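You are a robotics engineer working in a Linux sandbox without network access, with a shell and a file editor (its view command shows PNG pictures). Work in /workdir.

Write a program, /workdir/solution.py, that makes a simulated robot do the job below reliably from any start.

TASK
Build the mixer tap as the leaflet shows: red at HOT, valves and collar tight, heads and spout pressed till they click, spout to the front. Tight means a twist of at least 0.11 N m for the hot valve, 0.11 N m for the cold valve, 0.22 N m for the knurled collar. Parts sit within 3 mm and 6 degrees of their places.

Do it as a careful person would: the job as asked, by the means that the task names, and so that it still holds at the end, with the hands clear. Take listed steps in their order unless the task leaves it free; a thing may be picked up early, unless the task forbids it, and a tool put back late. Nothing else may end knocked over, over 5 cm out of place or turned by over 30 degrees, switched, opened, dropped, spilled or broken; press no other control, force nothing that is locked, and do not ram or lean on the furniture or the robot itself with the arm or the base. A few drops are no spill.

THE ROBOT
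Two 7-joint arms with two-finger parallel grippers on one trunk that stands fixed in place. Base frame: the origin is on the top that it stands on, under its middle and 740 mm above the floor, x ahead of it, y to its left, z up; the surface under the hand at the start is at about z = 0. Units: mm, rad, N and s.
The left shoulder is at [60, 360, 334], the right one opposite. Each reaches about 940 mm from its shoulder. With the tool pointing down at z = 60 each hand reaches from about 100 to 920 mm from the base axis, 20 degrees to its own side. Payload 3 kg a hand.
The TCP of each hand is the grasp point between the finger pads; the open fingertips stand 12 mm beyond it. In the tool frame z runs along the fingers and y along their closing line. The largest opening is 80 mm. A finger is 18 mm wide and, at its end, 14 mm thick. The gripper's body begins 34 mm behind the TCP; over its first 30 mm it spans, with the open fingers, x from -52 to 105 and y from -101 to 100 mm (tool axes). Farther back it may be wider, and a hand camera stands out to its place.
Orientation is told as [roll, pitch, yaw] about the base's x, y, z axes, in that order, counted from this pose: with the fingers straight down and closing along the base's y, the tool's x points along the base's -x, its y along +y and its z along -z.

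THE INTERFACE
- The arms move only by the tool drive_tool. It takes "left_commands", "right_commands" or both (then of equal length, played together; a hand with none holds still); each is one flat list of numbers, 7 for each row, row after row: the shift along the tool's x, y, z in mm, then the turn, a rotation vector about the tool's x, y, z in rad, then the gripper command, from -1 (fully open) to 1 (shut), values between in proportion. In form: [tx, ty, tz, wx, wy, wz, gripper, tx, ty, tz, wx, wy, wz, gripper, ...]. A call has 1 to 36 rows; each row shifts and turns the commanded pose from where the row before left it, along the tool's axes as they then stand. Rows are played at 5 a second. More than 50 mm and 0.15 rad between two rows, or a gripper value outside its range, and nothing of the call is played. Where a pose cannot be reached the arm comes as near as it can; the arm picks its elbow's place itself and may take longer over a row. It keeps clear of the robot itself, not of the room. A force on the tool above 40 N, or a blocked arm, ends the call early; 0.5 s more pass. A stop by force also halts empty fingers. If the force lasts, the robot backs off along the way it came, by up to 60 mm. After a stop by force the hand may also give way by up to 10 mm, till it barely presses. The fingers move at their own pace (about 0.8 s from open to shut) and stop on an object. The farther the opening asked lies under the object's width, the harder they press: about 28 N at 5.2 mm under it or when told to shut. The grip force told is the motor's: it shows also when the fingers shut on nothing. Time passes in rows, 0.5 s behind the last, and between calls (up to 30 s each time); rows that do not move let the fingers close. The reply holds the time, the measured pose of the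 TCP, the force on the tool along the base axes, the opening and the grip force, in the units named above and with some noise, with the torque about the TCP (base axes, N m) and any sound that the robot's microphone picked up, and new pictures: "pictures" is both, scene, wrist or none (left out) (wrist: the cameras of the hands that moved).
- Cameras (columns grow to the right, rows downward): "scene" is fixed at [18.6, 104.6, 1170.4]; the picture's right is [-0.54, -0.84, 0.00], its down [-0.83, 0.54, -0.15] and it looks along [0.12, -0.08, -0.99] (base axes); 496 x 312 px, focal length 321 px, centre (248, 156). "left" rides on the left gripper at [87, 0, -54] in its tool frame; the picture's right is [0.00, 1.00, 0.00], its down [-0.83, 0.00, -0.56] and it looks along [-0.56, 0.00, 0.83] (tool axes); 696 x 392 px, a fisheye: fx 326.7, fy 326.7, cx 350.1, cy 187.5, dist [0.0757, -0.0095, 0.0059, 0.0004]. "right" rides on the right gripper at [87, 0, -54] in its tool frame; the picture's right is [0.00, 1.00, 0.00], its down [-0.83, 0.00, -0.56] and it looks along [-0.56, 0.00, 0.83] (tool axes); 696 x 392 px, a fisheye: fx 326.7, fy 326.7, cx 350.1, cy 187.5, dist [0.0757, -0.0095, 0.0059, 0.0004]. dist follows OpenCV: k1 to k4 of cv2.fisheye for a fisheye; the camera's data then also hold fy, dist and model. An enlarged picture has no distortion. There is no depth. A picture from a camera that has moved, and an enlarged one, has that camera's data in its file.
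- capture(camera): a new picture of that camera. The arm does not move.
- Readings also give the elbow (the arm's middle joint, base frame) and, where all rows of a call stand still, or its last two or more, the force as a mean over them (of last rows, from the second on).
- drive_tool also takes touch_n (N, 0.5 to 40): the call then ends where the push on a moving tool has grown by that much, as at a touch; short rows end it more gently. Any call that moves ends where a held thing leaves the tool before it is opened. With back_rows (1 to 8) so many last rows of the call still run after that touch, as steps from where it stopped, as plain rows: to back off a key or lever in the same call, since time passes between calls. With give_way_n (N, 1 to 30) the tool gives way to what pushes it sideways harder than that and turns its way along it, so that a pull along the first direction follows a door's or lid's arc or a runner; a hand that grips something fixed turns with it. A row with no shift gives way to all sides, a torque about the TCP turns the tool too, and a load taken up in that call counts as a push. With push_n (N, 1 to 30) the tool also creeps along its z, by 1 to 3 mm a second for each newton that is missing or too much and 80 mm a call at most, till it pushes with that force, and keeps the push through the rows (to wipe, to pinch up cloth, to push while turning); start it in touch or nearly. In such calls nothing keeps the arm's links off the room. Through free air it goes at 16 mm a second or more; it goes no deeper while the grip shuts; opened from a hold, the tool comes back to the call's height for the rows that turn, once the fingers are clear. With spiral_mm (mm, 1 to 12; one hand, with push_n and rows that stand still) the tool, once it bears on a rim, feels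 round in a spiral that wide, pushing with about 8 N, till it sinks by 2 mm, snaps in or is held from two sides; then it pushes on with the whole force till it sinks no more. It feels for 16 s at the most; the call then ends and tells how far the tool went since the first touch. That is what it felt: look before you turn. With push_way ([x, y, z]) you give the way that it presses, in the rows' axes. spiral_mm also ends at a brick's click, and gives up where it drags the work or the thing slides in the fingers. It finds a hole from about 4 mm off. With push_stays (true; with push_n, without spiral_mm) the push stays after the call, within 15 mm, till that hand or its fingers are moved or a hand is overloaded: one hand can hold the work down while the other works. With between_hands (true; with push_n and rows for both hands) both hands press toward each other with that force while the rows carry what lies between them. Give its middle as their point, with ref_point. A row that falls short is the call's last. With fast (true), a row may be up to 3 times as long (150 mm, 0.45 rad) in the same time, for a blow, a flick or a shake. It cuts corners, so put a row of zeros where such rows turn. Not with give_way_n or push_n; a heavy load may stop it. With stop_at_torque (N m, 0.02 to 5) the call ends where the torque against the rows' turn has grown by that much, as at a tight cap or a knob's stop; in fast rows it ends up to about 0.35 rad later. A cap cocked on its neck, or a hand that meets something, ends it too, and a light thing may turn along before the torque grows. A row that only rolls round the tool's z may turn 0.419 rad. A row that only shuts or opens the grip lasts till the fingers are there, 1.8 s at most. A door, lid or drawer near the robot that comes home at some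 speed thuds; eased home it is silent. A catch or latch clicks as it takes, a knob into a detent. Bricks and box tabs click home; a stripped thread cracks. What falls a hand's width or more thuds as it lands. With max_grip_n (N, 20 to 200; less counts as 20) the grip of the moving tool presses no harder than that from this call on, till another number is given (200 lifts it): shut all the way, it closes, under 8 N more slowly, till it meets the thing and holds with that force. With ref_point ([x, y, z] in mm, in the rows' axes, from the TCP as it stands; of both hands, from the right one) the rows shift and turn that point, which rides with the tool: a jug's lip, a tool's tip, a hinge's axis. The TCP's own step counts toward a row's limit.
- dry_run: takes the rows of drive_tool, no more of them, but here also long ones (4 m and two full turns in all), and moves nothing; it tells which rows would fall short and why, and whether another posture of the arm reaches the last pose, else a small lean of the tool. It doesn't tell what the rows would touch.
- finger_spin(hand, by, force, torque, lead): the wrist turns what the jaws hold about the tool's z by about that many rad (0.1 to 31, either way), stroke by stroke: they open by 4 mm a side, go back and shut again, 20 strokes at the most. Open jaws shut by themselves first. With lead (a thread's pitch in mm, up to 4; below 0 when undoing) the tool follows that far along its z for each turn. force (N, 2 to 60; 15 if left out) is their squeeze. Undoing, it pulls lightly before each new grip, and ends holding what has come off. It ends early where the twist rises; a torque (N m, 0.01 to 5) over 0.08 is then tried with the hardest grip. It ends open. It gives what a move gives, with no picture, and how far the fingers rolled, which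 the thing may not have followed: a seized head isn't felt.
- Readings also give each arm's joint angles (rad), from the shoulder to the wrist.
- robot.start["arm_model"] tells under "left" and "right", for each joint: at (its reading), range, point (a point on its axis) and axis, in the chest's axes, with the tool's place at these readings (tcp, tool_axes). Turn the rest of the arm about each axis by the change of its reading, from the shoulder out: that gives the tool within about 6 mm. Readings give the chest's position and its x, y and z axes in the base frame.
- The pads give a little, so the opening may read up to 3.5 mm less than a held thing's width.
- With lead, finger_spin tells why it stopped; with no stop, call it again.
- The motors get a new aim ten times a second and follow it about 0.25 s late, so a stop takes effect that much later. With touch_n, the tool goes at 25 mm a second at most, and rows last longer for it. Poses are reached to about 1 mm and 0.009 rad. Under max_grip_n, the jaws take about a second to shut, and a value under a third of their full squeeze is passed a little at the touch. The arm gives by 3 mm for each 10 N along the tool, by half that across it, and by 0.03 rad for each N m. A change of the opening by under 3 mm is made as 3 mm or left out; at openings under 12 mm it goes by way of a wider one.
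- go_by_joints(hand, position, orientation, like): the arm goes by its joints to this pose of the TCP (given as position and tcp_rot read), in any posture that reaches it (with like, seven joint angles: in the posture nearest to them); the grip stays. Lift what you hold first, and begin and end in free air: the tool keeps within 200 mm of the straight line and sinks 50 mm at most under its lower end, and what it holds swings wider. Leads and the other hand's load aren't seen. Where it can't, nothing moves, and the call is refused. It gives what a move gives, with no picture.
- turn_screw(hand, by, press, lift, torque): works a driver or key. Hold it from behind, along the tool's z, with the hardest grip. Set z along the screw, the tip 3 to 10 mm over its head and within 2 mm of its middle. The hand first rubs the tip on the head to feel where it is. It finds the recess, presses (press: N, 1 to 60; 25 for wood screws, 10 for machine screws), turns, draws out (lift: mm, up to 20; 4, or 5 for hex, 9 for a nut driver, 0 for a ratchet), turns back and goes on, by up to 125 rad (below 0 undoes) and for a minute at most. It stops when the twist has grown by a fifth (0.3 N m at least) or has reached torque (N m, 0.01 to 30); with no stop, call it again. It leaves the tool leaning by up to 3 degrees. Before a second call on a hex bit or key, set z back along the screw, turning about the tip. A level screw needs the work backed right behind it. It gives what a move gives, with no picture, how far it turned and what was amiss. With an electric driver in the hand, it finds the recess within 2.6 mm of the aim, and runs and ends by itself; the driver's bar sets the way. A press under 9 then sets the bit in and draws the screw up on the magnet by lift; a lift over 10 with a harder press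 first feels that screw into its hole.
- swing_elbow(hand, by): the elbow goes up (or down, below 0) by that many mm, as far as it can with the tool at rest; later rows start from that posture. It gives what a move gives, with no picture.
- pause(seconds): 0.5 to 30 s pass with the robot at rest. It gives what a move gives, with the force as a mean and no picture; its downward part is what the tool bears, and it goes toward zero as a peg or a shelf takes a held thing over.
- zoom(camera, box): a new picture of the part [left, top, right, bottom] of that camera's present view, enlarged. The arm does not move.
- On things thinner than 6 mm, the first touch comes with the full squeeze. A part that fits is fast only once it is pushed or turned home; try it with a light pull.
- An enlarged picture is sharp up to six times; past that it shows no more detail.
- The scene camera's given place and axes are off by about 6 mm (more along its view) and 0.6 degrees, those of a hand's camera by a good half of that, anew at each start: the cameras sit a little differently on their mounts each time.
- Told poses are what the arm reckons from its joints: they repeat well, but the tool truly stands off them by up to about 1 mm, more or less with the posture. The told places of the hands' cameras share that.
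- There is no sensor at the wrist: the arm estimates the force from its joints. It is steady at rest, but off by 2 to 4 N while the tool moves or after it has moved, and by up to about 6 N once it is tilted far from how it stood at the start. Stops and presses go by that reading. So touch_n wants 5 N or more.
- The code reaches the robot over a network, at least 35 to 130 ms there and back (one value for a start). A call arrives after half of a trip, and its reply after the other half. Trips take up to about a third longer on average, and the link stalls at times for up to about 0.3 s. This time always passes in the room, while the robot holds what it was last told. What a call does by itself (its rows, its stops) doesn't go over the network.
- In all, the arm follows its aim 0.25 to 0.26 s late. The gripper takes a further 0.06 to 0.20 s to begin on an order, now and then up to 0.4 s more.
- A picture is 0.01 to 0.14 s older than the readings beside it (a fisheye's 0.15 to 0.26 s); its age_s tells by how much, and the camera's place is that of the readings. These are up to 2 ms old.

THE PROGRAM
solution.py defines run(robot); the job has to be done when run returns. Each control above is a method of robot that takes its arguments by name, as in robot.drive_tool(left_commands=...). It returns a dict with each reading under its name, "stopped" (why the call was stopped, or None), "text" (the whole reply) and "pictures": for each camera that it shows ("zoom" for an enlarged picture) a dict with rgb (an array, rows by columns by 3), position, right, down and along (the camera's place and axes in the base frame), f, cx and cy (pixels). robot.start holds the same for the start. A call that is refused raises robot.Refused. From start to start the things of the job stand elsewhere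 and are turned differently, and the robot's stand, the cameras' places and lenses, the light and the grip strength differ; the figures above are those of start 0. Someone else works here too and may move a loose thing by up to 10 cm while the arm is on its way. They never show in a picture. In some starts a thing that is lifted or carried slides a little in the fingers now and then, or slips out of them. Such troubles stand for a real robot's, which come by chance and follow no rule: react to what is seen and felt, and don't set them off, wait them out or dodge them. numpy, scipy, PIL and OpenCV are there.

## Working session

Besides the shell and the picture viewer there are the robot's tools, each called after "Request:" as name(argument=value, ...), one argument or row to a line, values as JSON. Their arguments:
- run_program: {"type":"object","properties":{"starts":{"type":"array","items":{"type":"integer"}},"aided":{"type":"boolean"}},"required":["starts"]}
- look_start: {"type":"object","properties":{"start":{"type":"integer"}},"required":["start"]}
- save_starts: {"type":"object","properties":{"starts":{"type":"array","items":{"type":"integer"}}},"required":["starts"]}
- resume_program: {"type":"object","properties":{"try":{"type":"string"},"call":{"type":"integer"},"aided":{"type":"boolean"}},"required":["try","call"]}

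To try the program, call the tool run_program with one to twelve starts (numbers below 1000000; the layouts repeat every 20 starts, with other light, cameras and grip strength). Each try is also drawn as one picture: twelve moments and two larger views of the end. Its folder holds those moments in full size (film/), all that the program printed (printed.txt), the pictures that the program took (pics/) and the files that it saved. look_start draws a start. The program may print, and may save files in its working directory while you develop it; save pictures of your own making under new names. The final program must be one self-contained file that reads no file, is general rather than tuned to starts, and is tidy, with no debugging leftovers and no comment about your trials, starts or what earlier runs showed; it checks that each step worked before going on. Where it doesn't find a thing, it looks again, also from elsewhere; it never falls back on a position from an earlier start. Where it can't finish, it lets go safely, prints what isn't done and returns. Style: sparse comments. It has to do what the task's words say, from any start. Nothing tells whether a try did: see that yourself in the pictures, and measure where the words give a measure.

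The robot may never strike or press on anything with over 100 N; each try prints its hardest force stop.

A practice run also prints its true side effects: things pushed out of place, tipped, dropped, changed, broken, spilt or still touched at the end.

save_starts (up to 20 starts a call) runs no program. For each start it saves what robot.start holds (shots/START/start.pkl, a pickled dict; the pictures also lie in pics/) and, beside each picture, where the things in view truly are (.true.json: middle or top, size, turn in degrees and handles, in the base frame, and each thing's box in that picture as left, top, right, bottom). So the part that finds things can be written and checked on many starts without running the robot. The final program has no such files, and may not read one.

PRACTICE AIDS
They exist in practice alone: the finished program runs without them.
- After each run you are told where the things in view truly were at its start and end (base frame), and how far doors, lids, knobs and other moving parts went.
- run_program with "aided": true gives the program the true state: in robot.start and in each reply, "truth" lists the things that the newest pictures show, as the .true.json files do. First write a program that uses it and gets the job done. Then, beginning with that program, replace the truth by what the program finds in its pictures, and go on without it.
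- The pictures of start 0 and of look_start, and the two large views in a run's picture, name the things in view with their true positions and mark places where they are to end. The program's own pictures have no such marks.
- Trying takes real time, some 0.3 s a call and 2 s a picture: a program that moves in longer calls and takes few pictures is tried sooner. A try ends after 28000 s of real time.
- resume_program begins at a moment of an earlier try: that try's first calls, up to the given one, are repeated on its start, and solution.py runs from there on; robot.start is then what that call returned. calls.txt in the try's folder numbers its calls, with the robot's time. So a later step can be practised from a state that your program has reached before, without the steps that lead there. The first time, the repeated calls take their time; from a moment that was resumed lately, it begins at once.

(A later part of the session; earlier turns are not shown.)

```bash
cd /workdir && cat src/f_parts.py
```

```text
# ---------------------------------------------------------------- the parts

HOVER = 65.
PLAIN, COLOURED, BRASS = (0, 0), (1, 0), (0, 1)
DARK, FAINT, LIGHT = 1, 0, -1
ROUND = np.arange(48) * np.pi / 24
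NEAR = np.linspace(-1.3, 1.3, 20)
FAR = NEAR + np.pi


def best_fit(fits):
    return max(fits, key=lambda fit: fit[0])


def upright(x):
    return at_height(x, 0), np.eye(3)


def grips_at(spot, yaw, tilt, opening, penalty=0., lean=0., aside=0.):
    """Holds with the fingertips just clear of the bench; a positive tilt raises the camera's side."""
    yaw, tilt, opening, penalty, lean, aside = np.broadcast_arrays(np.atleast_1d(yaw), tilt, opening, penalty, lean, aside)
    R = turn(2, yaw) @ TOOL_DOWN @ turn(0, lean) @ turn(1, tilt)
    p = spot + aside[:, None] * R[..., 0]
    lowest = 2 + 9 * abs(R[:, 2, 0]) + (opening / 2 + 14) * abs(R[:, 2, 1]) + 12 * abs(R[:, 2, 2])
    return Grips(p + R[..., 2] * (np.maximum(lowest - p[:, 2], 0) / R[:, 2, 2])[:, None], R, opening, penalty)


def round_marks(eye, rings, sides=()):
    """Edge points, tangents and kinds of a turned thing, as seen from a point in its own axes.

    A ring is (height, radius, kind, arc); its kind tells how the inside looks. A side is (low, high, radius).
    """
    z, radius, kind, angle = np.hstack([np.broadcast_arrays(*ring) for ring in rings] + [
        np.broadcast_arrays(np.linspace(low, high, 10), r, LIGHT, way * np.arccos(min(r / np.hypot(*eye[:2]), 1)))
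        for low, high, r in sides for way in (1, -1)])
    angle = angle + np.arctan2(eye[1], eye[0])
    tangents = heading(angle + np.where(kind == LIGHT, -1, 1) * np.pi / 2)
    tangents[len(z) - 20 * len(sides):] = UP
    return radius[:, None] * heading(angle) + np.outer(z, UP), tangents, kind


class Shape:
    """Something round that is known by its edges."""
    least_contrast, least_score = 0.15, 0.33
    rings = sides = ()

    def __init__(self, *rings):
        self.rings = rings

    def marks(self, eye):
        return round_marks(eye, self.rings, self.sides)

    def image(self, view):
        return view.shades()

    def trace(self, view, pose, guess, spread, search, sure=(DARK,)):
        """Fits the edges of the thing at pose(x) to a picture; gives a score (0 to 1), its foot and its axes.

        Edges of the kinds in `sure` have to show the right way round; the others count either way.
        """
        foot, axes = pose(guess)
        marks = self.marks((view.position - foot) @ axes)
        used = marks[2] != FAINT if LIGHT in sure else view.shows(view.project(foot + marks[0] @ axes.T))
        if np.count_nonzero(marks[2][used] != FAINT) < 15:
            return 0., foot, axes
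        points, tangents, kinds = (m[used] for m in marks)
        image, either_way, px = self.image(view), ~np.isin(kinds, sure), view.scale(foot + axes @ points.mean(0))

        def outline(x):
            foot, axes = pose(x)
            return view.edge(foot + points @ axes.T, tangents @ axes.T)

        x, share = find_outline(image, outline, guess, np.array(spread, float), px, search, either_way)
        uv, normals = outline(x)
        contrast = np.median(rise(image, uv, max(0.8 * px, 1.5) * normals, either_way)[kinds != FAINT])
        return share * np.clip(contrast / (self.least_contrast if sure else Shape.least_contrast), 0, 1) ** 3, *pose(x)


class Seat(Shape):
    """A brass seat on the tap's plate, seen from straight above."""

    def __init__(self, top, radius):
        super().__init__((top, radius, LIGHT, ROUND))
        self.top = top

    def image(self, view):
        return np.minimum(view.tint('brass'), 0.6)


class Part(Shape):
    """A part of the tap. Its foot meets the tap at the height `entry`, is let go at `rest` and ends at `home`."""
    sections = ()
    width = grip_height = entry = rest = home = twist = target = None
    clicks = False
    lift, leeway = 18, 7

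    def __init__(self, name, seat, colour=None):
        self.name, self.seat, self.colour = name, seat, colour
        self.foot, self.axes = None, np.eye(3)
        self.height = self.sections[-1][1]

    @property
    def middle(self):
        return self.foot + self.axes[:, 2] * self.height / 2

    @property
    def stands(self):
        return self.axes[2, 2] > 0.8

    def solids(self):
        return [Solid(self.foot + self.axes[:, 2] * (low + high) / 2, [radius + 0.5, (high - low) / 2], self.axes, barrel=True)
                for low, high, radius, _ in self.sections]

    def balls(self):
        return np.array([[0, 0, (low + high) / 2, np.hypot(radius, (high - low) / 2)] for low, high, radius, _ in self.sections])

    def grips(self):
        """Groups of grips that hold the part alike, the best first."""
        return [grips_at(self.foot + self.grip_height * UP, ROUND, tilt, self.width + 14, 2 * abs(tilt))
                for tilt in (0, 0.3, -0.3, 0.6)]

    def approach(self, R):
        """Where the open hand comes from."""
        return HOVER * unit(UP - R[..., 2])

    def awkward_grips(self, random, count=8000):
        """All sorts of holds, good enough to move the part to a better spot."""
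        yaw, tilt, lean, rise = random.uniform([0, -0.7, -1, 0], [2 * np.pi, 0.9, 1, self.leeway], (count, 4)).T
        lean = 0.15 * lean ** 3
        spots = self.foot + np.outer(self.grip_height + rise - self.width / 2 * abs(lean), UP)
        return grips_at(spots, yaw, tilt, self.width + 9 + 20 * abs(lean), abs(tilt) + 5 * abs(lean) + rise / 8, lean)

    def rests(self, view, pixel):
        """The ways it may rest at a spot of a picture: (pose, guesses, spread) for each."""
        return [(upright, [view.on_level(pixel, self.height - 2)[:2]], [3, 3])]

    def identify(self, view, pixel):
        return best_fit(self.fit(view, *rest) for rest in self.rests(view, pixel))

    def fit(self, view, pose, guesses, spread):
        return self.trace(view, pose, guesses[0], spread, 7, sure=(DARK, LIGHT))

    def shifted(self, x):
        swing = turn(2, x[2])
        return self.middle + at_height(x, 0) + swing @ (self.foot - self.middle), swing @ self.axes

    def refit(self, view):
        return self.trace(view, self.shifted, np.zeros(3), [3, 3, 0.1], 7)


class ColouredPart(Part):
    """A part that is found by comparing a drawing of its coloured sections with the picture."""
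    least_score = 0.5

    def refit(self, view):
        return self.fit(view, self.shifted, [np.zeros(3)], [3, 3, 0.1])

    def shown(self, axes):
        return self.sections

    def drawn(self, view, foot, axes, frame):
        canvas = np.zeros((240, 240, 2), np.float32)
        level = (view.position - foot) @ axes[:, 2]
        for low, high, radius, paint in sorted(self.shown(axes), key=lambda s: -max(s[0] - level, level - s[1])):
            rims = np.vstack([radius * heading(ROUND) + z * UP for z in (low, high)])
            corners = np.clip(view.project(foot + rims @ axes.T) * frame[0, 0] + frame[:, 2], -2000, 2000)
            cv2.fillConvexPoly(canvas, cv2.convexHull(np.int32(corners * 16)), paint, shift=4)
        return canvas

    def fit(self, view, pose, guesses, spread):
        foot, axes = pose(np.mean(guesses, 0))
        middle = foot + axes[:, 2] * self.height / 2
        k = 3 / view.scale(middle)
        frame = np.column_stack([k * np.eye(2), 120 - k * view.project(middle)])
        tints = blur(np.dstack([view.tint(self.colour), view.tint('brass')]), 0.5 / k)
        tints = cv2.warpAffine(tints, frame, (240, 240), borderValue=(-1, -1))
        pale = np.clip(np.percentile(tints[..., 0], 98.5) - 0.35, 0.12, 0.42)
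        seen = np.clip(4 * (tints - np.float32([pale, 0.62])) + 0.5, 0, 1)
        weights = np.float32([1, 0.3 * any(s[3] == BRASS for s in self.sections)])

        def misses(x, sigma):
            difference = (self.drawn(view, *pose(x), frame) - seen) * weights
            return blur(cv2.resize(difference, (80, 80), interpolation=cv2.INTER_AREA), sigma).ravel()

        def refined(guess):
            x = np.array(guess, float)
            for sigma in (3.5, 3.5, 2, 2, 1, 1, 0.6, 0.6, 0.6):
                steps = np.diag(spread) * 0.1 * max(sigma, 1)
                slopes = np.stack([misses(x + d, sigma) - misses(x - d, sigma) for d in steps], 1) / (0.2 * max(sigma, 1))
                x -= spread * np.linalg.solve(slopes.T @ slopes + np.eye(len(x)), slopes.T @ misses(x, sigma) + (x - guess) / spread)
            return x

        starts = sorted(guesses, key=lambda x: np.linalg.norm(misses(x, 2)))[:3]
        best = min(map(refined, starts), key=lambda x: np.linalg.norm(misses(x, 0.6)))
        pair = self.drawn(view, *pose(best), frame)[..., 0], seen[..., 0]
        return float(np.minimum(*pair).sum() / (np.maximum(*pair).sum() + 1)), *pose(best)


class Valve(ColouredPart):
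    sections = ((0, 10.8, 8.8, COLOURED), (10.8, 18.5, 8.8, BRASS), (18.5, 29.8, 11.5, BRASS), (29.8, 35.5, 9.2, COLOURED),
                (35.5, 58, 4, BRASS))
    width, grip_height, leeway = 24, 32, 4
    entry, rest, home, twist = 102, 90, 84, 0.4
    target = Shape((100.6, 9.8, DARK, ROUND))

    def marks(self, eye):
        rings = [(0.2, 8.8, LIGHT, NEAR if eye[2] > 0 else FAR), (10.8, 8.9, LIGHT, NEAR), (35.6, 9.2, LIGHT, FAR if eye[2] > 36 else NEAR)]
        return round_marks(eye, rings + [(29.8, 9.2, LIGHT, NEAR)] * bool(eye[2] > 30), [(1, 8, 8.9), (30, 34, 9.2)])

    def image(self, view):
        return view.tint(self.colour)

    def shown(self, axes):
        return self.sections[2:] if axes[2, 2] > 0.8 else self.sections

    @property
    def bearing(self):
        return np.arctan2(self.axes[1, 2], self.axes[0, 2])

    def grips(self):
        if self.stands:
            return super().grips()
        return [grips_at(self.foot + 26.5 * self.axes[:, 2], self.bearing, tilt, 38, 0.75 - tilt) for tilt in (0.75, 0.6)]

    def awkward_grips(self, random, count=8000):
        if self.stands:
            return super().awkward_grips(random, count)
        holds = np.array([(0, 24, 0, 33), (0.2, 5, 0, 26), (0.3, 16, 0, 33), (0.3, 32, 0, 33), (0.5, 29, np.pi / 2, 67), (1.2, 49, 0, 18)])
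        penalty, along, across, opening = random.choice(holds, count).T
        tilt, skew, aside = random.uniform([-0.6, -1, -6.5], [0.8, 1, 6.5], (count, 3)).T
        skew = np.where(across == 0, 0.4 * skew ** 3, 0.1 * skew)
        yaw = self.bearing + across + skew + np.pi * random.integers(2, size=count)
        return grips_at(self.foot + np.outer(along, self.axes[:, 2]), yaw, tilt, opening + 15 * abs(skew),
                        penalty + abs(tilt) + 3 * abs(skew) + abs(aside) / 10, aside=aside)

    @staticmethod
    def lying(x):
        return at_height(x, 11.3) - 20 * heading(x[2]), turn(2, x[2]) @ turn(1, np.pi / 2)

    def rests(self, view, pixel):
        spot = view.on_level(pixel, 14)
        return [(lambda x: (at_height(x, 4), np.eye(3)), [view.on_level(pixel, 40)[:2]], [3, 3]),
                (self.lying, [at_height(spot + along * heading(a), a) for a in ROUND[::2] for along in (-14, 0, 14)], [3, 3, 0.2])]


class Head(ColouredPart):
    sections = ((0, 21.5, 20.6, PLAIN), (21.5, 26.3, 20.6, COLOURED), (26.3, 29.5, 15, COLOURED), (29.5, 32, 7, COLOURED))
    rings = ((21.6, 21, LIGHT, NEAR), (26.8, 20.6, FAINT, NEAR), (0, 17.5, FAINT, NEAR), (27.2, 20, LIGHT, FAR))
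    width, grip_height = 42, 19
    entry, rest, home, clicks = 142, 126.3, 126.3, True


class Shroud(Part):
    sections = ((0, 5, 22.3, PLAIN), (5, 43, 20, PLAIN))
    rings = ((43.4, 6.82, DARK, ROUND), (0.5, 22.3, FAINT, NEAR))
    least_contrast = 0.6
    width, grip_height = 40, 38
    entry, rest, home = 142, 82, 82


class Bush(Part):
    sections = ((0, 22, 12.7, PLAIN), (22, 25, 15.65, PLAIN))
    rings = ((25, 11.05, DARK, ROUND), (25, 15.65, LIGHT, ROUND), (0.6, 12.7, FAINT, NEAR))
    width, grip_height, leeway = 31, 29, 3
    entry, rest, home = 112, 97, 90
    target = Shape((112, 14, DARK, ROUND), (112, 15, LIGHT, FAR))


class Collar(Part):
    sections = ((0, 20, 21.5, PLAIN),)
    rings = ((20.3, 12., DARK, ROUND), (20.3, 19.1, LIGHT, ROUND))
    width, grip_height = 43, 19
    entry, rest, home, twist = 115, 105.3, 99.1, 0.5
    target = Shape((115, 11.05, DARK, ROUND), (115, 15.65, LIGHT, ROUND))


class Spout(Part):
    """Its own x axis points to the outlet."""
    sections = ((0, 39, 10, PLAIN), (39, 48, 14, PLAIN), (48, 154, 11, PLAIN))
    rings = ((45.4, 13.8, LIGHT, ROUND), (48.3, 10.9, DARK, ROUND))
    width, grip_height, lift = 22, 146, 45
    entry, rest, home, clicks = 119, 81, 81, True

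    @staticmethod
    def bend(angles):
        return np.stack([60 - 60 * np.cos(angles), 0 * angles, 154 + 60 * np.sin(angles)], -1)

    def line(self):
        return np.vstack([np.outer(np.arange(54, 154, 5), UP), self.bend(np.linspace(0, np.pi, 38)), [[120, 0, 149], [120, 0, 144]]])

    def balls(self):
        centres = np.vstack([np.outer([10, 25, 42], UP), self.line()[::3], [[120, 0, 132]]])
        return np.column_stack([centres, np.full(len(centres), 13.)])

    def solids(self):
        corners = np.vstack([[0, 0, 10], self.bend(np.linspace(0, np.pi, 7)), [120, 0, 130]]) @ self.axes.T + self.foot
        return [rod(a, b, 14) for a, b in zip(corners, corners[1:])]

    def grips(self):
        holds = [grips_at(self.grip_height * UP, np.pi + swing, 0.7, 44, penalty)
                 for swing, penalty in ((1.05, 0), (-1.05, 0), (0.6, 0.4), (-0.6, 0.4), (0, 0.9))]
        return [hold._replace(p=self.foot + hold.p @ self.axes.T, R=self.axes @ hold.R) for hold in holds]

    def approach(self, R):
        return R[..., 2] * [-170, -170, -60]

    def marks(self, eye):
        centres = self.line()
        along, sight = unit(np.gradient(centres, axis=0)), eye - centres
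        across = np.cross(along, sight)
        near = np.minimum(10.8 / np.linalg.norm(across, axis=1, keepdims=True), 1)
        toward, aside = 10.8 * near * unit(np.cross(across, along)), 10.8 * np.sqrt(1 - near ** 2) * unit(across)
        tube = np.vstack([centres + toward + aside, centres + toward - aside]), np.vstack([along, along]), np.zeros(2 * len(centres))
        marks = [np.concatenate(pair) for pair in zip(tube, super().marks(eye))]
        sight, offsets = unit(eye - marks[0])[:, None], centres - marks[0][:, None]
        beside = offsets - sight * np.maximum((offsets * sight).sum(-1, keepdims=True), 0)
        return [m[np.linalg.norm(beside, axis=-1).min(1) > 10.6] for m in marks]

    def refit(self, view):
        def pose(x):
            return self.foot + at_height(x, 0), rotation(x[2:]) @ self.axes

        return self.trace(view, pose, np.zeros(5), [3, 3, 0.005, 0.005, 0.01], 8)


class Load:
    """A part in the fingers; foot and axes are in the tool frame."""

    def __init__(self, part, p, R):
        self.part, self.width, self.origin = part, 0., None
        self.foot, self.axes = (part.foot - p) @ R, R.T @ part.axes

    def balls(self):
        return placed(self.part.balls(), self.foot, self.axes)

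    def tool_pose(self, foot, axes):
        R = axes @ self.axes.T
        return foot - R @ self.foot, R

    def grips(self, foot, axes, opening):
        return Grips(*self.tool_pose(foot, axes), np.full(len(axes), opening), np.zeros(len(axes)))

    def centre(self):
        """Closing fingers push the part to their middle."""
        self.foot[1] -= (self.foot + self.axes[:, 2] * self.part.height / 2)[1]

    def look(self, arm):
        """How the part sits in the fingers, as the camera sees it: a score, its foot and its axes."""
        def pose(x):
            swing = turn(1, x[3]) @ turn(0, x[4]) @ rotation(x[5] * self.axes[:, 2])
            return arm.p + arm.R @ (swing @ self.foot + x[:3]), arm.R @ swing @ self.axes

        view = arm.view_of(self.part, *pose(np.zeros(6)))
        score, foot, axes = self.part.trace(view, pose, np.zeros(6), [2, 0.5, 2, 0.1, 0.01, 0.01], 6, ())
        return score, (foot - arm.p) @ arm.R, arm.R.T @ axes
```

```bash
cd /workdir && cat src/g_survey.py src/h_bench.py
```

```text
# ---------------------------------------------------------------- the bench from above

CELL = 2.
GRID = np.stack(np.meshgrid(np.arange(-70, 700, CELL), np.arange(-900, 900, CELL), [0.], indexing='ij'), -1)[:, :, 0]
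DECK_TOP, PLATE_TOP, RACK_TOP, BLOCK_TOP = 58., 81., 18., 35.


def without_hand(view):
    rays = view.ray(np.stack(np.meshgrid(*map(np.arange, view.size)), -1)) @ view.axes @ MOUNT_AXES.T
    for *centre, radius in hand_balls(80):
        view.rgb[rays @ unit(centre - MOUNT) > np.cos((radius + 4) / np.linalg.norm(centre - MOUNT))] = np.nan
    return view


def from_above(view, image, z):
    """An image as a map of the level z, NaN where the picture ends."""
    uv = view.project(GRID + z * UP).astype(np.float32)
    return cv2.remap(image, uv[..., 0], uv[..., 1], cv2.INTER_LINEAR, borderValue=np.nan)


def greyness(view):
    """About 0 on the bench's wood, 1 on grey things and -1 on orange ones."""
    tint = view.tint('blue')
    return np.clip((tint - np.nanpercentile(tint, 25)) / 0.35, -1, 1)


def agreed(views, layer, z, rank=0):
    """The map of what the views agree on: the lowest value, or the next lowest, at each spot."""
    maps = np.sort([from_above(view, layer(view), z) for view in views], 0)
    return np.nan_to_num(maps[rank])


def best_place(layers, angles, allowed=True):
    """Where and how turned a pattern of boxes (weight, u, v, half u, half v) fits its maps best."""
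    reach = max(np.hypot(abs(b[1]) + b[3], abs(b[2]) + b[4]) for _, boxes in layers for b in boxes) // CELL + 1
    offsets = CELL * np.stack(np.mgrid[-reach:reach + 1, -reach:reach + 1], -1)
    best = -np.inf, None, None
    for angle in angles:
        local = offsets @ turn(2, angle)[:2, :2]
        score = 0
        for image, boxes in layers:
            cover = [np.clip((box[3:] - abs(local - box[1:3])) / CELL + 0.5, 0, 1).prod(-1) for box in boxes]
            score = score + cv2.filter2D(image, -1, np.float32(sum(box[0] * c / c.sum() for box, c in zip(boxes, cover))))
        score = np.where(allowed, score, -np.inf)
        cell = np.unravel_index(score.argmax(), score.shape)
        if score[cell] > best[0]:
            best = float(score[cell]), GRID[cell], angle
    return best


def find_tap(views):
    """The deck's middle and its turn; its own y axis runs from COLD to HOT."""
    def label(colour):
        return agreed(views, lambda v: blur(np.clip(3 * v.tint(colour) - 0.8, 0, 1), 1.), DECK_TOP, 1)

    rim = [(0.25, u, v, du, dv) for s in (1, -1) for u, v, du, dv in ((58 * s, 0, 7, 160), (0, 150 * s, 10, 65))]
    around = [(-0.25, u, v, du, dv) for s in (1, -1) for u, v, du, dv in ((72 * s, 0, 7, 160), (0, 170 * s, 10, 65))]
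    layers = [(label('red'), [(1, -49, 90, 10, 25)]), (label('blue'), [(1, -49, -90, 10, 25)]),
              (agreed(views, greyness, DECK_TOP, 1), rim + around)]
    _, _, angle = best_place(layers, ROUND)
    return best_place(layers, angle + np.radians(np.arange(-4, 4.1)))


def find_leaflet(views, tap):
    """The middle and the turn of the leaflet's lower edge."""
    boxes = [(1, 12, 0, 12, 205), (-0.8, -12, 0, 12, 205), (-0.1, 12, 235, 12, 20), (-0.1, 12, -235, 12, 20)]
    behind = abs(GRID[..., 0] - tap[0] - 240) < 150
    return best_place([(agreed(views, greyness, 0), boxes)], np.radians(np.arange(-40, 41, 1.5)), behind)


def find_holder(views, half, top, allowed):
    """An orange wooden holder with a steel bracket at either end."""
    u, v = half
    wood = [(1, 0, 0, u, v)] + [(-0.25, *box) for s in (1, -1) for box in ((s * (u + 8), 0, 6, v), (0, s * (v + 8), u, 6))]
    brackets = [(weight, x, s * (v + 10), dx, 8) for s in (1, -1) for weight, x, dx in ((0.3, 0, 10), (-0.15, 20, 7), (-0.15, -20, 7))]
    layers = [(agreed(views, lambda view: np.maximum(-greyness(view), 0), top, 1), wood),
              (np.maximum(-agreed(views, lambda view: -greyness(view), 3, 1), 0), brackets)]
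    return best_place(layers, ROUND[:24], allowed)


def find_outlet(views, stem):
    """The way that the spout's grey bend points from its stem."""
    angles = np.radians(np.arange(360))
    bends = stem + Spout.bend(np.linspace(1, 2.2, 12)) @ turn(2, -angles)
    seen = np.array([np.where(v.shows(v.project(bends)), sample(blur(greyness(v), 2), v.project(bends))[..., 0], np.nan) for v in views])
    score = np.nan_to_num(seen).mean((0, 2))
    weights = np.maximum(score - 0.5 * score.max() - 0.5 * np.median(score), 0) * (abs(wrap(angles - angles[score.argmax()])) < 0.3)
    return float(np.angle(weights @ np.exp(1j * angles)))


def peaks(image, least, count):
    cells = np.argwhere((image > least) & (image >= cv2.dilate(image, np.ones((17, 17)))))
    return [tuple(cell) for cell in sorted(cells, key=lambda cell: -image[tuple(cell)])[:count]]


def likely_spots(view, allowed):
    """Spots worth a closer look, as (colour, point): patches of red or blue, and light rings around a dark middle."""
    allowed = allowed & (blur(np.float32(from_above(view, greyness(view), 25) < 0.45), 14) > 0.33)
    spots = []
    for colour in ('red', 'blue'):
        patch = blur(np.nan_to_num(from_above(view, np.clip(3 * view.tint(colour) - 0.9, 0, 1), 25)), 5)
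        spots += [(colour, GRID[cell] + 25 * UP) for cell in peaks(patch * allowed, 0.05, 5)]
    light = from_above(view, view.tint('white'), 30)
    score = 0
    for radius, sigma in ((10.5, 1.2), (14, 2.)):
        ring = np.sort([cv2.warpAffine(light, np.column_stack([np.eye(2), radius / CELL * heading(a)[:2]]), light.shape[::-1])
                        for a in ROUND[::4]], 0)[3]
        score = np.maximum(score, np.nan_to_num(ring - blur(light, sigma)))
    return spots + [(None, GRID[cell] + 30 * UP) for cell in peaks(score * allowed, 0.25, 10)]


# ---------------------------------------------------------------- knowing the bench

OUTLOOKS = [[(x, side * y, z) for side in (1, -1) for y in ys] for x, ys, z in (
    (290, (110, 330, 540), 520), (210, (10, 190, 520), 480), (380, (30, 230, 450), 480))]
HOT, MIDDLE, COLD = 90, 0, -90
SEATS = {HOT: Seat(101, 14.25), MIDDLE: Seat(111, 16), COLD: Seat(101, 14.25)}
Sighting = namedtuple('Sighting', 'score kind foot axes')


class Bench:
    """Where the tap, its holders and the loose parts are."""

    def __init__(self, room, parts):
        self.room, self.loose = room, list(parts)
        self.spout = next(part for part in parts if isinstance(part, Spout))
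        self.centre = self.axes = self.block = self.bare = None

    def seat(self, along):
        return self.centre + self.axes[:, 1] * along

    def note(self, part, foot, axes):
        part.foot, part.axes = foot, axes
        self.room.solids[part.name] = part.solids()

    def look_down(self, eye):
        arm = self.room.arms['left' if eye[1] > 0 else 'right']
        stance = self.room.stance([arm], grips_at(np.add(eye, [40., 0, -90]), 0, 0.6, 80), 0 * UP)
        if stance is None:
            return arm, None
        self.room.take_up(stance)
        arm.set_opening(80)
        return arm, without_hand(arm.picture())

    @staticmethod
    def matched(parts, sightings, least):
        """The best sighting of each part that has one."""
        found = {}
        for sighting in sorted(sightings, key=lambda s: -s.score):
            takers = [part for part in parts if (type(part), part.colour) == sighting.kind and part not in found]
            if takers and sighting.score > least and all(flat_distance(sighting.foot, s.foot) > 18 for s in found.values()):
                found[takers[0]] = sighting
        return found

    def inspect(self, arm, view, parts, sightings):
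        """Adds to the sightings what enlarged pictures of the view's likely spots show."""
        known = [part.middle for part in self.loose if part not in parts and part.foot is not None]
        for colour, point in likely_spots(view, (abs(GRID[..., 1] - view.position[1]) < 260) & (GRID[..., 0] < 620)):
            sure = self.matched(parts, sightings, 0.72)
            kinds = {(type(part), colour): part for part in parts if part.colour == colour and part not in sure}
            if kinds and all(flat_distance(point, spot) > 18 for spot in known + [s.foot for s in sure.values()]):
                close = arm.close_up(point, 50)
                score, foot, axes, kind = best_fit((*part.identify(close, close.project(point)), kind) for kind, part in kinds.items())
                if score > 0.5:
                    sightings.append(Sighting(score - flat_distance(foot, view.position) / 2000, kind, foot, axes))

    def search(self, parts, rounds):
        """Looks for parts from one round of outlooks after another; yields the views so far and what is still missing."""
        views, sightings = [], []
        for outlooks in rounds:
            for eye in outlooks:
                arm, view = self.look_down(eye)
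                if view is not None:
                    views.append(view)
                    self.inspect(arm, view, parts, sightings)
            found = self.matched(parts, sightings, 0)
            for part, sighting in found.items():
                self.note(part, sighting.foot, sighting.axes)
            yield views, [part for part in parts if part not in found]

    def find_spout(self, views):
        """The spout leans toward its outlet in the block."""
        outlet = find_outlet(views, self.block + 3 * UP)
        self.note(self.spout, self.block + 3 * UP - 1.5 * heading(outlet), turn(2, outlet) @ turn(1, 0.04))

    def find_again(self, part):
        if part is self.spout:
            return self.find_spout(next(self.search([], OUTLOOKS))[0])
        x, y = (290, 0) if part.foot is None else part.middle[:2]
        nearby = [(np.clip(x + dx, 210, 420), np.clip(y + dy, -600, 600), 480) for dx, dy in ((0, 0), (-70, 90), (70, -90))]
        others = sorted(sum(OUTLOOKS, []), key=lambda eye: abs(eye[1] - y))
        if all(missing for _, missing in self.search([part], [[eye] for eye in nearby + others])):
            raise Missing(f'the {part.name} was not found')

    def find_fittings(self, views):
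        score, centre, angle = find_tap(views)
        if score < 0.55:
            return False
        clear = GRID[..., 0] < centre[0] + 220
        rack = find_holder(views, (25, 57.5), RACK_TOP, clear)
        block = find_holder(views, (30, 30), BLOCK_TOP, clear & (np.linalg.norm(GRID - rack[1], axis=-1) > 90))
        leaflet = find_leaflet(views, centre)
        if min(rack[0], block[0], leaflet[0]) < 0.35:
            return False
        self.set_fittings((centre, angle), rack[1:], block[1:], leaflet[1:])
        self.bare = blur(abs(agreed(views, greyness, 0, 1)), 15) < 0.2
        self.find_spout(views)
        return True

    def set_fittings(self, tap, rack, block, leaflet):
        def box(place, half_x, half_y, top):
            return Solid(place[0], [half_x, half_y, top], turn(2, place[1]))

        self.centre, self.axes, self.block = tap[0], turn(2, tap[1]), block[0]
        self.room.set_walls(self.centre)
        self.room.solids.pop('unseen', None)
        slope = turn(2, leaflet[1]) @ turn(1, -0.94)
        self.room.solids.update(
            deck=[box(tap, 66, 161, DECK_TOP), box(tap, 30, 120, PLATE_TOP), box(tap, 11, 179, 3)],
            seats=[Solid(self.seat(along), [radius, top], barrel=True) for along, radius, top in
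                   ((HOT, 15, 102), (MIDDLE, 17, 112), (COLD, 15, 102))],
            rack=[box(rack, 26, 59, RACK_TOP), box(rack, 11, 77, 3)],
            block=[box(block, 31, 31, BLOCK_TOP), box(block, 11, 49, 3)],
            leaflet=[Solid(leaflet[0] + slope @ [164, 0, -30], [168, 220, 36], slope)])

    def measure_seat(self, along):
        """A seat's axis, from close above it."""
        seat, spot, tools = SEATS[along], self.seat(along), turn(2, ROUND[::2]) @ TOOL_DOWN @ turn(1, 0.45)
        for away in (150, 175, 200):
            grips = grips_at(spot + (seat.top + away) * UP - tools @ MOUNT, ROUND[::2], 0.45, 80)
            stance = required(self.room.stance(self.room.arms.values(), grips, 0 * UP), 'no hand gets over the tap')
            self.room.take_up(stance)
            view = stance.arm.close_up(spot + seat.top * UP, 30)
            score, found, _ = seat.trace(view, lambda x: (x, np.eye(3)), spot, [4, 4, 3], 8, (LIGHT,))
            note('seat', score, found, found - spot)
            if score > 0.55:
                return at_height(found, 0)
            self.room.failed.append(stance)
        raise Setback('a seat of the tap was not found')

    def measure_seats(self):
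        hot, middle, cold = map(self.measure_seat, SEATS)
        if abs(flat_distance(hot, cold) - (HOT - COLD)) > 4 or flat_distance(middle, (hot + cold) / 2) > 3:
            raise Setback("the tap's seats were not made out")
        self.centre, self.axes = (hot + middle + cold) / 3, turn(2, np.arctan2(cold[0] - hot[0], hot[1] - cold[1]))

    def survey(self):
        for views, missing in self.search([part for part in self.loose if part is not self.spout], OUTLOOKS):
            if (self.centre is not None or self.find_fittings(views)) and not missing:
                break
        if self.centre is None:
            raise Setback('the tap and its holders were not found')
```

```bash
cd /workdir && cat src/i_handling.py src/j_job.py
```

```text
# ---------------------------------------------------------------- fetching

Plan = namedtuple('Plan', 'merit pick')


class Handler:
    """Takes parts from the bench and brings them over their places."""

    def __init__(self, room, bench):
        self.room, self.bench, self.arms = room, bench, list(room.arms.values())

    def pick_stance(self, arms, part, grips, sweep=0.):
        rim = part.middle + 8 * UP + 12 * heading(ROUND[::6])
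        return self.room.stance(arms, grips, part.approach(grips.R), [part.name], sweep, rim)

    def place_stance(self, arm, load):
        part = load.part
        axes = (self.bench.axes @ turn(2, [np.pi])) if isinstance(part, Spout) else turn(2, ROUND[::2])
        grips = load.grips(self.bench.seat(part.seat) + part.rest * UP, axes, part.width + 14)
        return self.room.stance([arm], grips, (part.entry + 48 - part.rest) * UP, [part.name, 'seats'])

    def plan(self, part):
        """The best way to take a part so that it can be fitted without a new grip; or None."""
        best = None
        for grips in part.grips():
            for arm in self.arms:
                hopeless = best is not None and -grips.penalty[0] < best.merit
                pick = None if hopeless else self.pick_stance([arm], part, grips)
                place = pick and self.place_stance(arm, Load(part, pick.p, pick.R))
                if place and (best is None or pick.merit + place.merit > best.merit):
                    best = Plan(pick.merit + place.merit, pick)
        return best

    def look_closely(self, arm, part):
        view, expected = arm.view_of(part, part.foot, part.axes), part.foot
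        for _ in range(3):
            score, foot, axes = part.refit(view)
            note('look', part.name, score, foot, foot - part.foot, axes[:, 0], axes[:, 2])
            if score < part.least_score:
                raise Missing(f'the {part.name} is not where it was')
            shift = flat_distance(foot, part.foot)
            self.bench.note(part, foot, axes)
            if shift < 3.5:
                break
        if flat_distance(part.foot, expected) > 8:
            raise Setback(f'the {part.name} has moved')

    def descend(self, stance, p, R):
        """Goes down to a pose near the stance's own, feeling for anything in the way."""
        arm, hover = stance.arm, p + stance.hover - stance.p
        self.room.failed.append(stance)
        arm.reach(hover, R)
        if not arm.in_reach([(hover + p) / 2, p], R):
            raise Setback(f'the {arm.side} arm falls short')
        arm.way_out = hover
        for point in np.linspace(hover, p, 2 if self.room.link_gap(arm) > 70 else 7)[1:]:
            if arm.line(point, R, step=5, touch_n=10)['stopped'] or np.linalg.norm(arm.p - point) > 4:
                raise Setback(f'the {arm.side} hand met something')
            if self.room.link_gap(arm) < 10:
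                raise Setback(f'the {arm.side} arm swings too near to something')
        self.room.failed.pop()
        arm.settle(p, R)

    def take(self, part, stance):
        arm, hold = stance.arm, Load(part, stance.p, stance.R)
        arm.set_opening(stance.opening)
        self.room.take_up(stance)
        self.look_closely(arm, part)
        p, R = hold.tool_pose(part.foot, part.axes)
        if self.room.thing_gap(placed(arm.tool(), p, R), [part.name]) < 0:
            raise Setback(f'no room at the {part.name}')
        self.descend(stance, p, R)
        arm.set_opening(0)
        if arm.opening < 5:
            raise Missing(f'the fingers missed the {part.name}')
        arm.load = Load(part, arm.p, arm.R)
        arm.load.centre()
        arm.load.width, arm.load.origin = arm.opening, stance
        del self.room.solids[part.name]
        try:
            self.lift(arm)
        except Setback:
            if arm.load:
                self.let_go(arm)
            raise
        arm.withdraw()
        self.check_hold(arm)
        return arm

    def lift(self, arm):
        """Lifts the held part clear. The spout catches on its block's rim, so it is eased out."""
        part = arm.load.part
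        top = arm.p[2] + part.lift
        if not isinstance(part, Spout):
            return arm.reach(at_height(arm.p, top), arm.R, step=4, touch_n=20)
        for nudge in ((-2, 0), (-2, 0), (0, 2), (2, -4), (2, 2)):
            arm.line(arm.p + part.axes[:, :2] @ nudge, arm.R)
            if not arm.line(at_height(arm.p, top), arm.R, step=2, touch_n=18, give_way_n=2)['stopped']:
                return None
            arm.line(arm.p - UP, arm.R)
        raise Setback('the spout sticks in its block')

    def check_hold(self, arm):
        load = arm.load
        score, foot, axes = load.look(arm)
        note('hold', score, foot - load.foot, Rotation.from_matrix(axes @ load.axes.T).as_rotvec() * 57.3, truly(arm))
        if score > 0.5 and (isinstance(load.part, Spout) or np.linalg.norm(foot - load.foot) > 2):
            load.foot, load.axes = foot, axes
            note('updated', truly(arm))

    def let_go(self, arm):
        load, arm.load = arm.load, None
        self.bench.note(load.part, arm.p + arm.R @ load.foot, arm.R @ load.axes)
        arm.set_opening(min(arm.opening + 16, 80))
        if isinstance(load.part, Spout):
            arm.way_out = arm.p + load.part.approach(arm.R) / 2
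        arm.withdraw()

    def free_spots(self, part):
        """Bare spots of the bench in easy reach, the roomiest first."""
        spots = GRID[::20, ::20][self.bench.bare[::20, ::20]]
        spots = spots[(abs(spots[:, 0] - 410) < 130) & (abs(spots[:, 1]) < 620)]
        room = self.room.thing_gap(np.column_stack([spots + 110 * UP, np.full(len(spots), 110.)])[:, None], [part.name])
        merit = np.minimum(room, 30) - np.linalg.norm(spots - part.foot, axis=1) / 30
        return spots[[i for i in np.argsort(-merit) if room[i] > 10]]

    def spare_place(self, arm, load):
        """A stance in which to put a part down where it can be taken well; or None."""
        part = load.part
        for spot in self.free_spots(part)[:24:3]:
            for swings in [ROUND[::2]] if part.stands else ROUND[::6, None]:
                axes = turn(2, swings) @ part.axes
                feet = at_height(spot, part.middle[2]) - axes[..., 2] * part.height / 2
                stance = self.room.stance([arm], load.grips(feet, axes, 80), HOVER * UP, [part.name])
                if stance and stance.merit > -1.5:
                    moved = copy(part)
                    moved.foot, moved.axes = stance.p + stance.R @ load.foot, stance.R @ load.axes
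                    plan = self.plan(moved)
                    if plan and plan.merit > -2:
                        return stance
        return None

    def lower(self, stance, p, R, depth, slack):
        """Feels the held part down to a pose over the last `depth` mm, searching if it stays more than `slack` short."""
        arm = stance.arm
        self.descend(stance._replace(p=stance.p + depth * UP), p + depth * UP, R)
        arm.line(p - 2 * UP, R, step=2, touch_n=6)
        if arm.p[2] - p[2] > slack:
            arm.push_down(10, spiral_mm=4)

    def put_down(self, stance):
        self.room.take_up(stance)
        self.lower(stance, stance.p - 3 * UP, stance.R, 12, np.inf)
        self.let_go(stance.arm)

    def put_back(self, arm):
        part, stance = arm.load.part, arm.load.origin
        self.room.travel(arm, stance.posture)
        self.lower(stance, *arm.load.tool_pose(part.foot, part.axes), part.lift, 10)
        self.let_go(arm)

    def move_out(self, part, least=-np.inf):
        """Moves a part that lies badly to a free spot, if there is a hold with more than that merit."""
        pick = self.pick_stance(self.arms, part, part.awkward_grips(self.room.random))
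        note('move_out', part.name, pick and pick.merit)
        if not pick or pick.merit < least or not self.spare_place(pick.arm, Load(part, pick.p, pick.R)):
            return False
        arm = self.take(part, pick)
        self.put_down(required(self.spare_place(arm, arm.load), f'no free spot for the {part.name}'))
        return True

    def fetch(self, part):
        plan = self.plan(part)
        note('=====', part.name, plan and plan.merit)
        if (plan is None or plan.merit < -2.5) and self.move_out(part, plan.merit + 1.5 if plan else -np.inf):
            plan = self.plan(part)
        return self.take(part, required(plan, f'no hand can get at the {part.name}').pick)

    def bring(self, arm):
        """Carries the held part over its seat."""
        stance = required(self.place_stance(arm, arm.load), f'the {arm.load.part.name} cannot be brought to its seat')
        self.room.take_up(stance)
        upright = stance.R @ arm.load.axes
        self.check_hold(arm)
        return stance, upright


# ---------------------------------------------------------------- building

TRIES = 9
FINGERTIP = 12.
PITCH = 2.
STROKE = np.pi / 3


class Builder:
    """The leaflet's steps, each checked and tried again after a setback."""

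    def __init__(self, robot):
        readings = dict(robot.start)
        self.robot = robot
        self.room = Room({side: Arm(robot, side, readings) for side in OTHER})
        self.arms = list(self.room.arms.values())
        self.stages = [[Valve('hot valve', HOT, 'red'), Valve('cold valve', COLD, 'blue')],
                       [Shroud('hot shroud', HOT), Shroud('cold shroud', COLD)],
                       [Head('hot head', HOT, 'red'), Head('cold head', COLD, 'blue')],
                       [Bush('bush', MIDDLE)], [Collar('collar', MIDDLE)], [Spout('spout', MIDDLE)]]
        self.undone = sum(self.stages, [])
        self.bench = Bench(self.room, self.undone)
        self.hands = Handler(self.room, self.bench)

    def aim(self, arm, part):
        """The seat's axis, measured anew from where the hand stands if it shows a clear rim."""
        spot = self.bench.seat(part.seat)
        if part.target is not None:
            score, found, _ = part.target.trace(arm.close_up(spot + part.entry * UP, 30), upright, spot[:2], [1, 1], 2.5)
            note('aim', score, found, found - spot)
            if score > 0.6 and flat_distance(found, spot) < 2.5:
                return (spot + 2 * found) / 3
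        return spot

    def insert(self, stance, axes):
        arm, part = stance.arm, stance.arm.load.part
        p, R = arm.load.tool_pose(self.aim(arm, part) + part.rest * UP, axes)
        depth = part.entry - part.rest
        slack = depth - 5 if part.clicks else 4
        arm.clicked = False
        self.hands.lower(stance, p, R, depth + 6, slack)
        note('short', arm.p - p)
        for _ in range(3):
            if part.clicks and not arm.clicked and arm.p[2] - p[2] < slack + 2:
                arm.push_down(30, give_way_n=3)
        if part.clicks and not arm.clicked and arm.p[2] - p[2] < 5:
            arm.line(arm.p - 16 * UP, arm.R, step=1, touch_n=34)
        if not (arm.clicked if part.clicks else arm.p[2] - p[2] < slack):
            raise Setback(f'the {part.name} did not go home')
        self.bench.loose.remove(part)
        self.hands.let_go(arm)

    def face_front(self, spout):
        """Fingers that close on the bend, over the tap's middle line, swing the outlet to the front."""
        front = self.bench.axes @ turn(2, np.pi)
        spot = self.bench.seat(MIDDLE) + (spout.home + 3) * UP + front @ spout.bend(np.array(2.1))
        grips = grips_at(spot, np.arctan2(front[1, 0], front[0, 0]) + np.pi * np.arange(6), [0, 0, 0.3, 0.3, -0.3, -0.3], 80)
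        stance = required(self.room.stance(self.arms, grips, HOVER * UP, [spout.name]), 'no room over the spout')
        arm = stance.arm
        self.room.take_up(stance)
        arm.set_opening(80)
        self.hands.descend(stance, stance.p, stance.R)
        arm.set_opening(0)
        arm.settle(stance.p, stance.R)
        centred = abs(arm.opening - spout.width) < 3 and abs((arm.p - spot) @ front[:, 1]) < 2
        note('front', arm.p - spot, arm.opening, arm.read('contact_force'))
        arm.set_opening(50)
        arm.withdraw()
        if not centred:
            raise Setback('the spout does not point to the front')
        self.bench.note(spout, spout.foot, front)

    def stand_over(self, part, sweep=0.):
        grips = grips_at(self.bench.seat(part.seat) + (part.home + part.grip_height + 2) * UP, ROUND, 0, part.width + 10)
        stance = required(self.room.stance(self.arms, grips, HOVER * UP, [part.name, 'seats'], sweep), f'no room over the {part.name}')
        stance.arm.set_opening(stance.opening)
        self.room.take_up(stance)
        return stance

    def feel_height(self, stance, part):
        """The height of a fitted part's foot, from a light touch on its top."""
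        arm, offset = stance.arm, part.height + FINGERTIP
        arm.set_opening(1)
        self.hands.descend(stance._replace(hover=stance.p), at_height(stance.p, arm.p[2]), stance.R)
        arm.way_out = stance.hover
        arm.line(at_height(stance.p, part.home + offset - 4), stance.R, step=2, touch_n=7)
        height = arm.p[2] - offset
        arm.withdraw()
        note('felt', part.name, height)
        return height

    def tighten(self, part):
        """Screws the part down stroke by stroke until the torque has stopped the hand three times running."""
        stance = self.stand_over(part, STROKE / 2 + 0.1)
        arm, proud = stance.arm, self.feel_height(stance, part) - part.home
        arm.set_opening(stance.opening)
        self.hands.descend(stance, stance.p + proud * UP, stance.R)
        lead, stops = PITCH * STROKE / (2 * np.pi), 0
        for left in np.arange(proud, -3, -lead):
            arm.roll_to(stance.R @ turn(2, -STROKE / 2 - 0.1))
            arm.set_opening(0)
            stops = stops + 1 if arm.roll(STROKE, lead * (left > 0), stop_at_torque=part.twist)['stopped'] else 0
            while 0 < stops < 3 and arm.roll(0.3, stop_at_torque=part.twist)['stopped']:
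                stops += 1
            arm.set_opening(stance.opening)
            if stops == 3:
                break
        note('strokes', left, stops)
        arm.roll_to(stance.R)
        arm.withdraw()
        if stops < 3:
            raise Setback(f'the {part.name} does not get tight')
        self.confirm_home(stance, part)

    def confirm_home(self, stance, part):
        height = self.feel_height(stance, part)
        self.bench.note(part, self.bench.seat(part.seat) + height * UP, np.eye(3))
        if abs(height - part.home) > 1.5:
            raise Setback(f'the {part.name} is not home')

    def fit(self, part):
        if part in self.bench.loose:
            holder = next((arm for arm in self.arms if arm.load), None)
            if holder is None and part.name not in self.room.solids:
                self.bench.find_again(part)
            self.insert(*self.hands.bring(holder or self.hands.fetch(part)))
        if part.twist:
            self.tighten(part)
        if isinstance(part, Bush):
            self.confirm_home(self.stand_over(part), part)
        if isinstance(part, Spout):
            self.face_front(part)
        done(self, part)
        self.undone.remove(part)

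    def back_off(self):
        for arm in self.arms:
            if arm.load is None and arm.asked_opening < 5:
                arm.set_opening(min(arm.opening + 14, 80))
            arm.withdraw()

    def persist(self, step, *part):
        for tries_left in range(TRIES - 1, -1, -1):
            try:
                self.back_off()
                if tries_left % 3 == 0:
                    self.empty_hands()
                return step(*part)
            except (Setback, self.robot.Refused) as setback:
                note('SETBACK', setback)
                if isinstance(setback, Missing) and part[0] in self.bench.loose:
                    self.room.solids.pop(part[0].name, None)
                if not tries_left:
                    raise

    def empty_hands(self):
        for arm in self.arms:
            if arm.load:
                self.hands.put_back(arm)

    def build(self):
        for arm in self.arms:
            arm.calibrate()
        self.persist(self.bench.survey)
        self.persist(self.bench.measure_seats)
        for stage in self.stages:
            for part in sorted(stage, key=lambda part: not part.stands):
                self.persist(self.fit, part)

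    def stand_clear(self):
        self.empty_hands()
        for arm in self.arms:
            self.room.park(arm)


def run(robot):
    builder = Builder(robot)
    try:
        builder.build()
    except (Setback, robot.Refused) as setback:
        print(f'Stopped: {setback}. Not fitted: {", ".join(part.name for part in builder.undone)}.')
    try:
        builder.persist(builder.stand_clear)
    except (Setback, robot.Refused) as setback:
        print(f'The hands are not parked: {setback}.')
```

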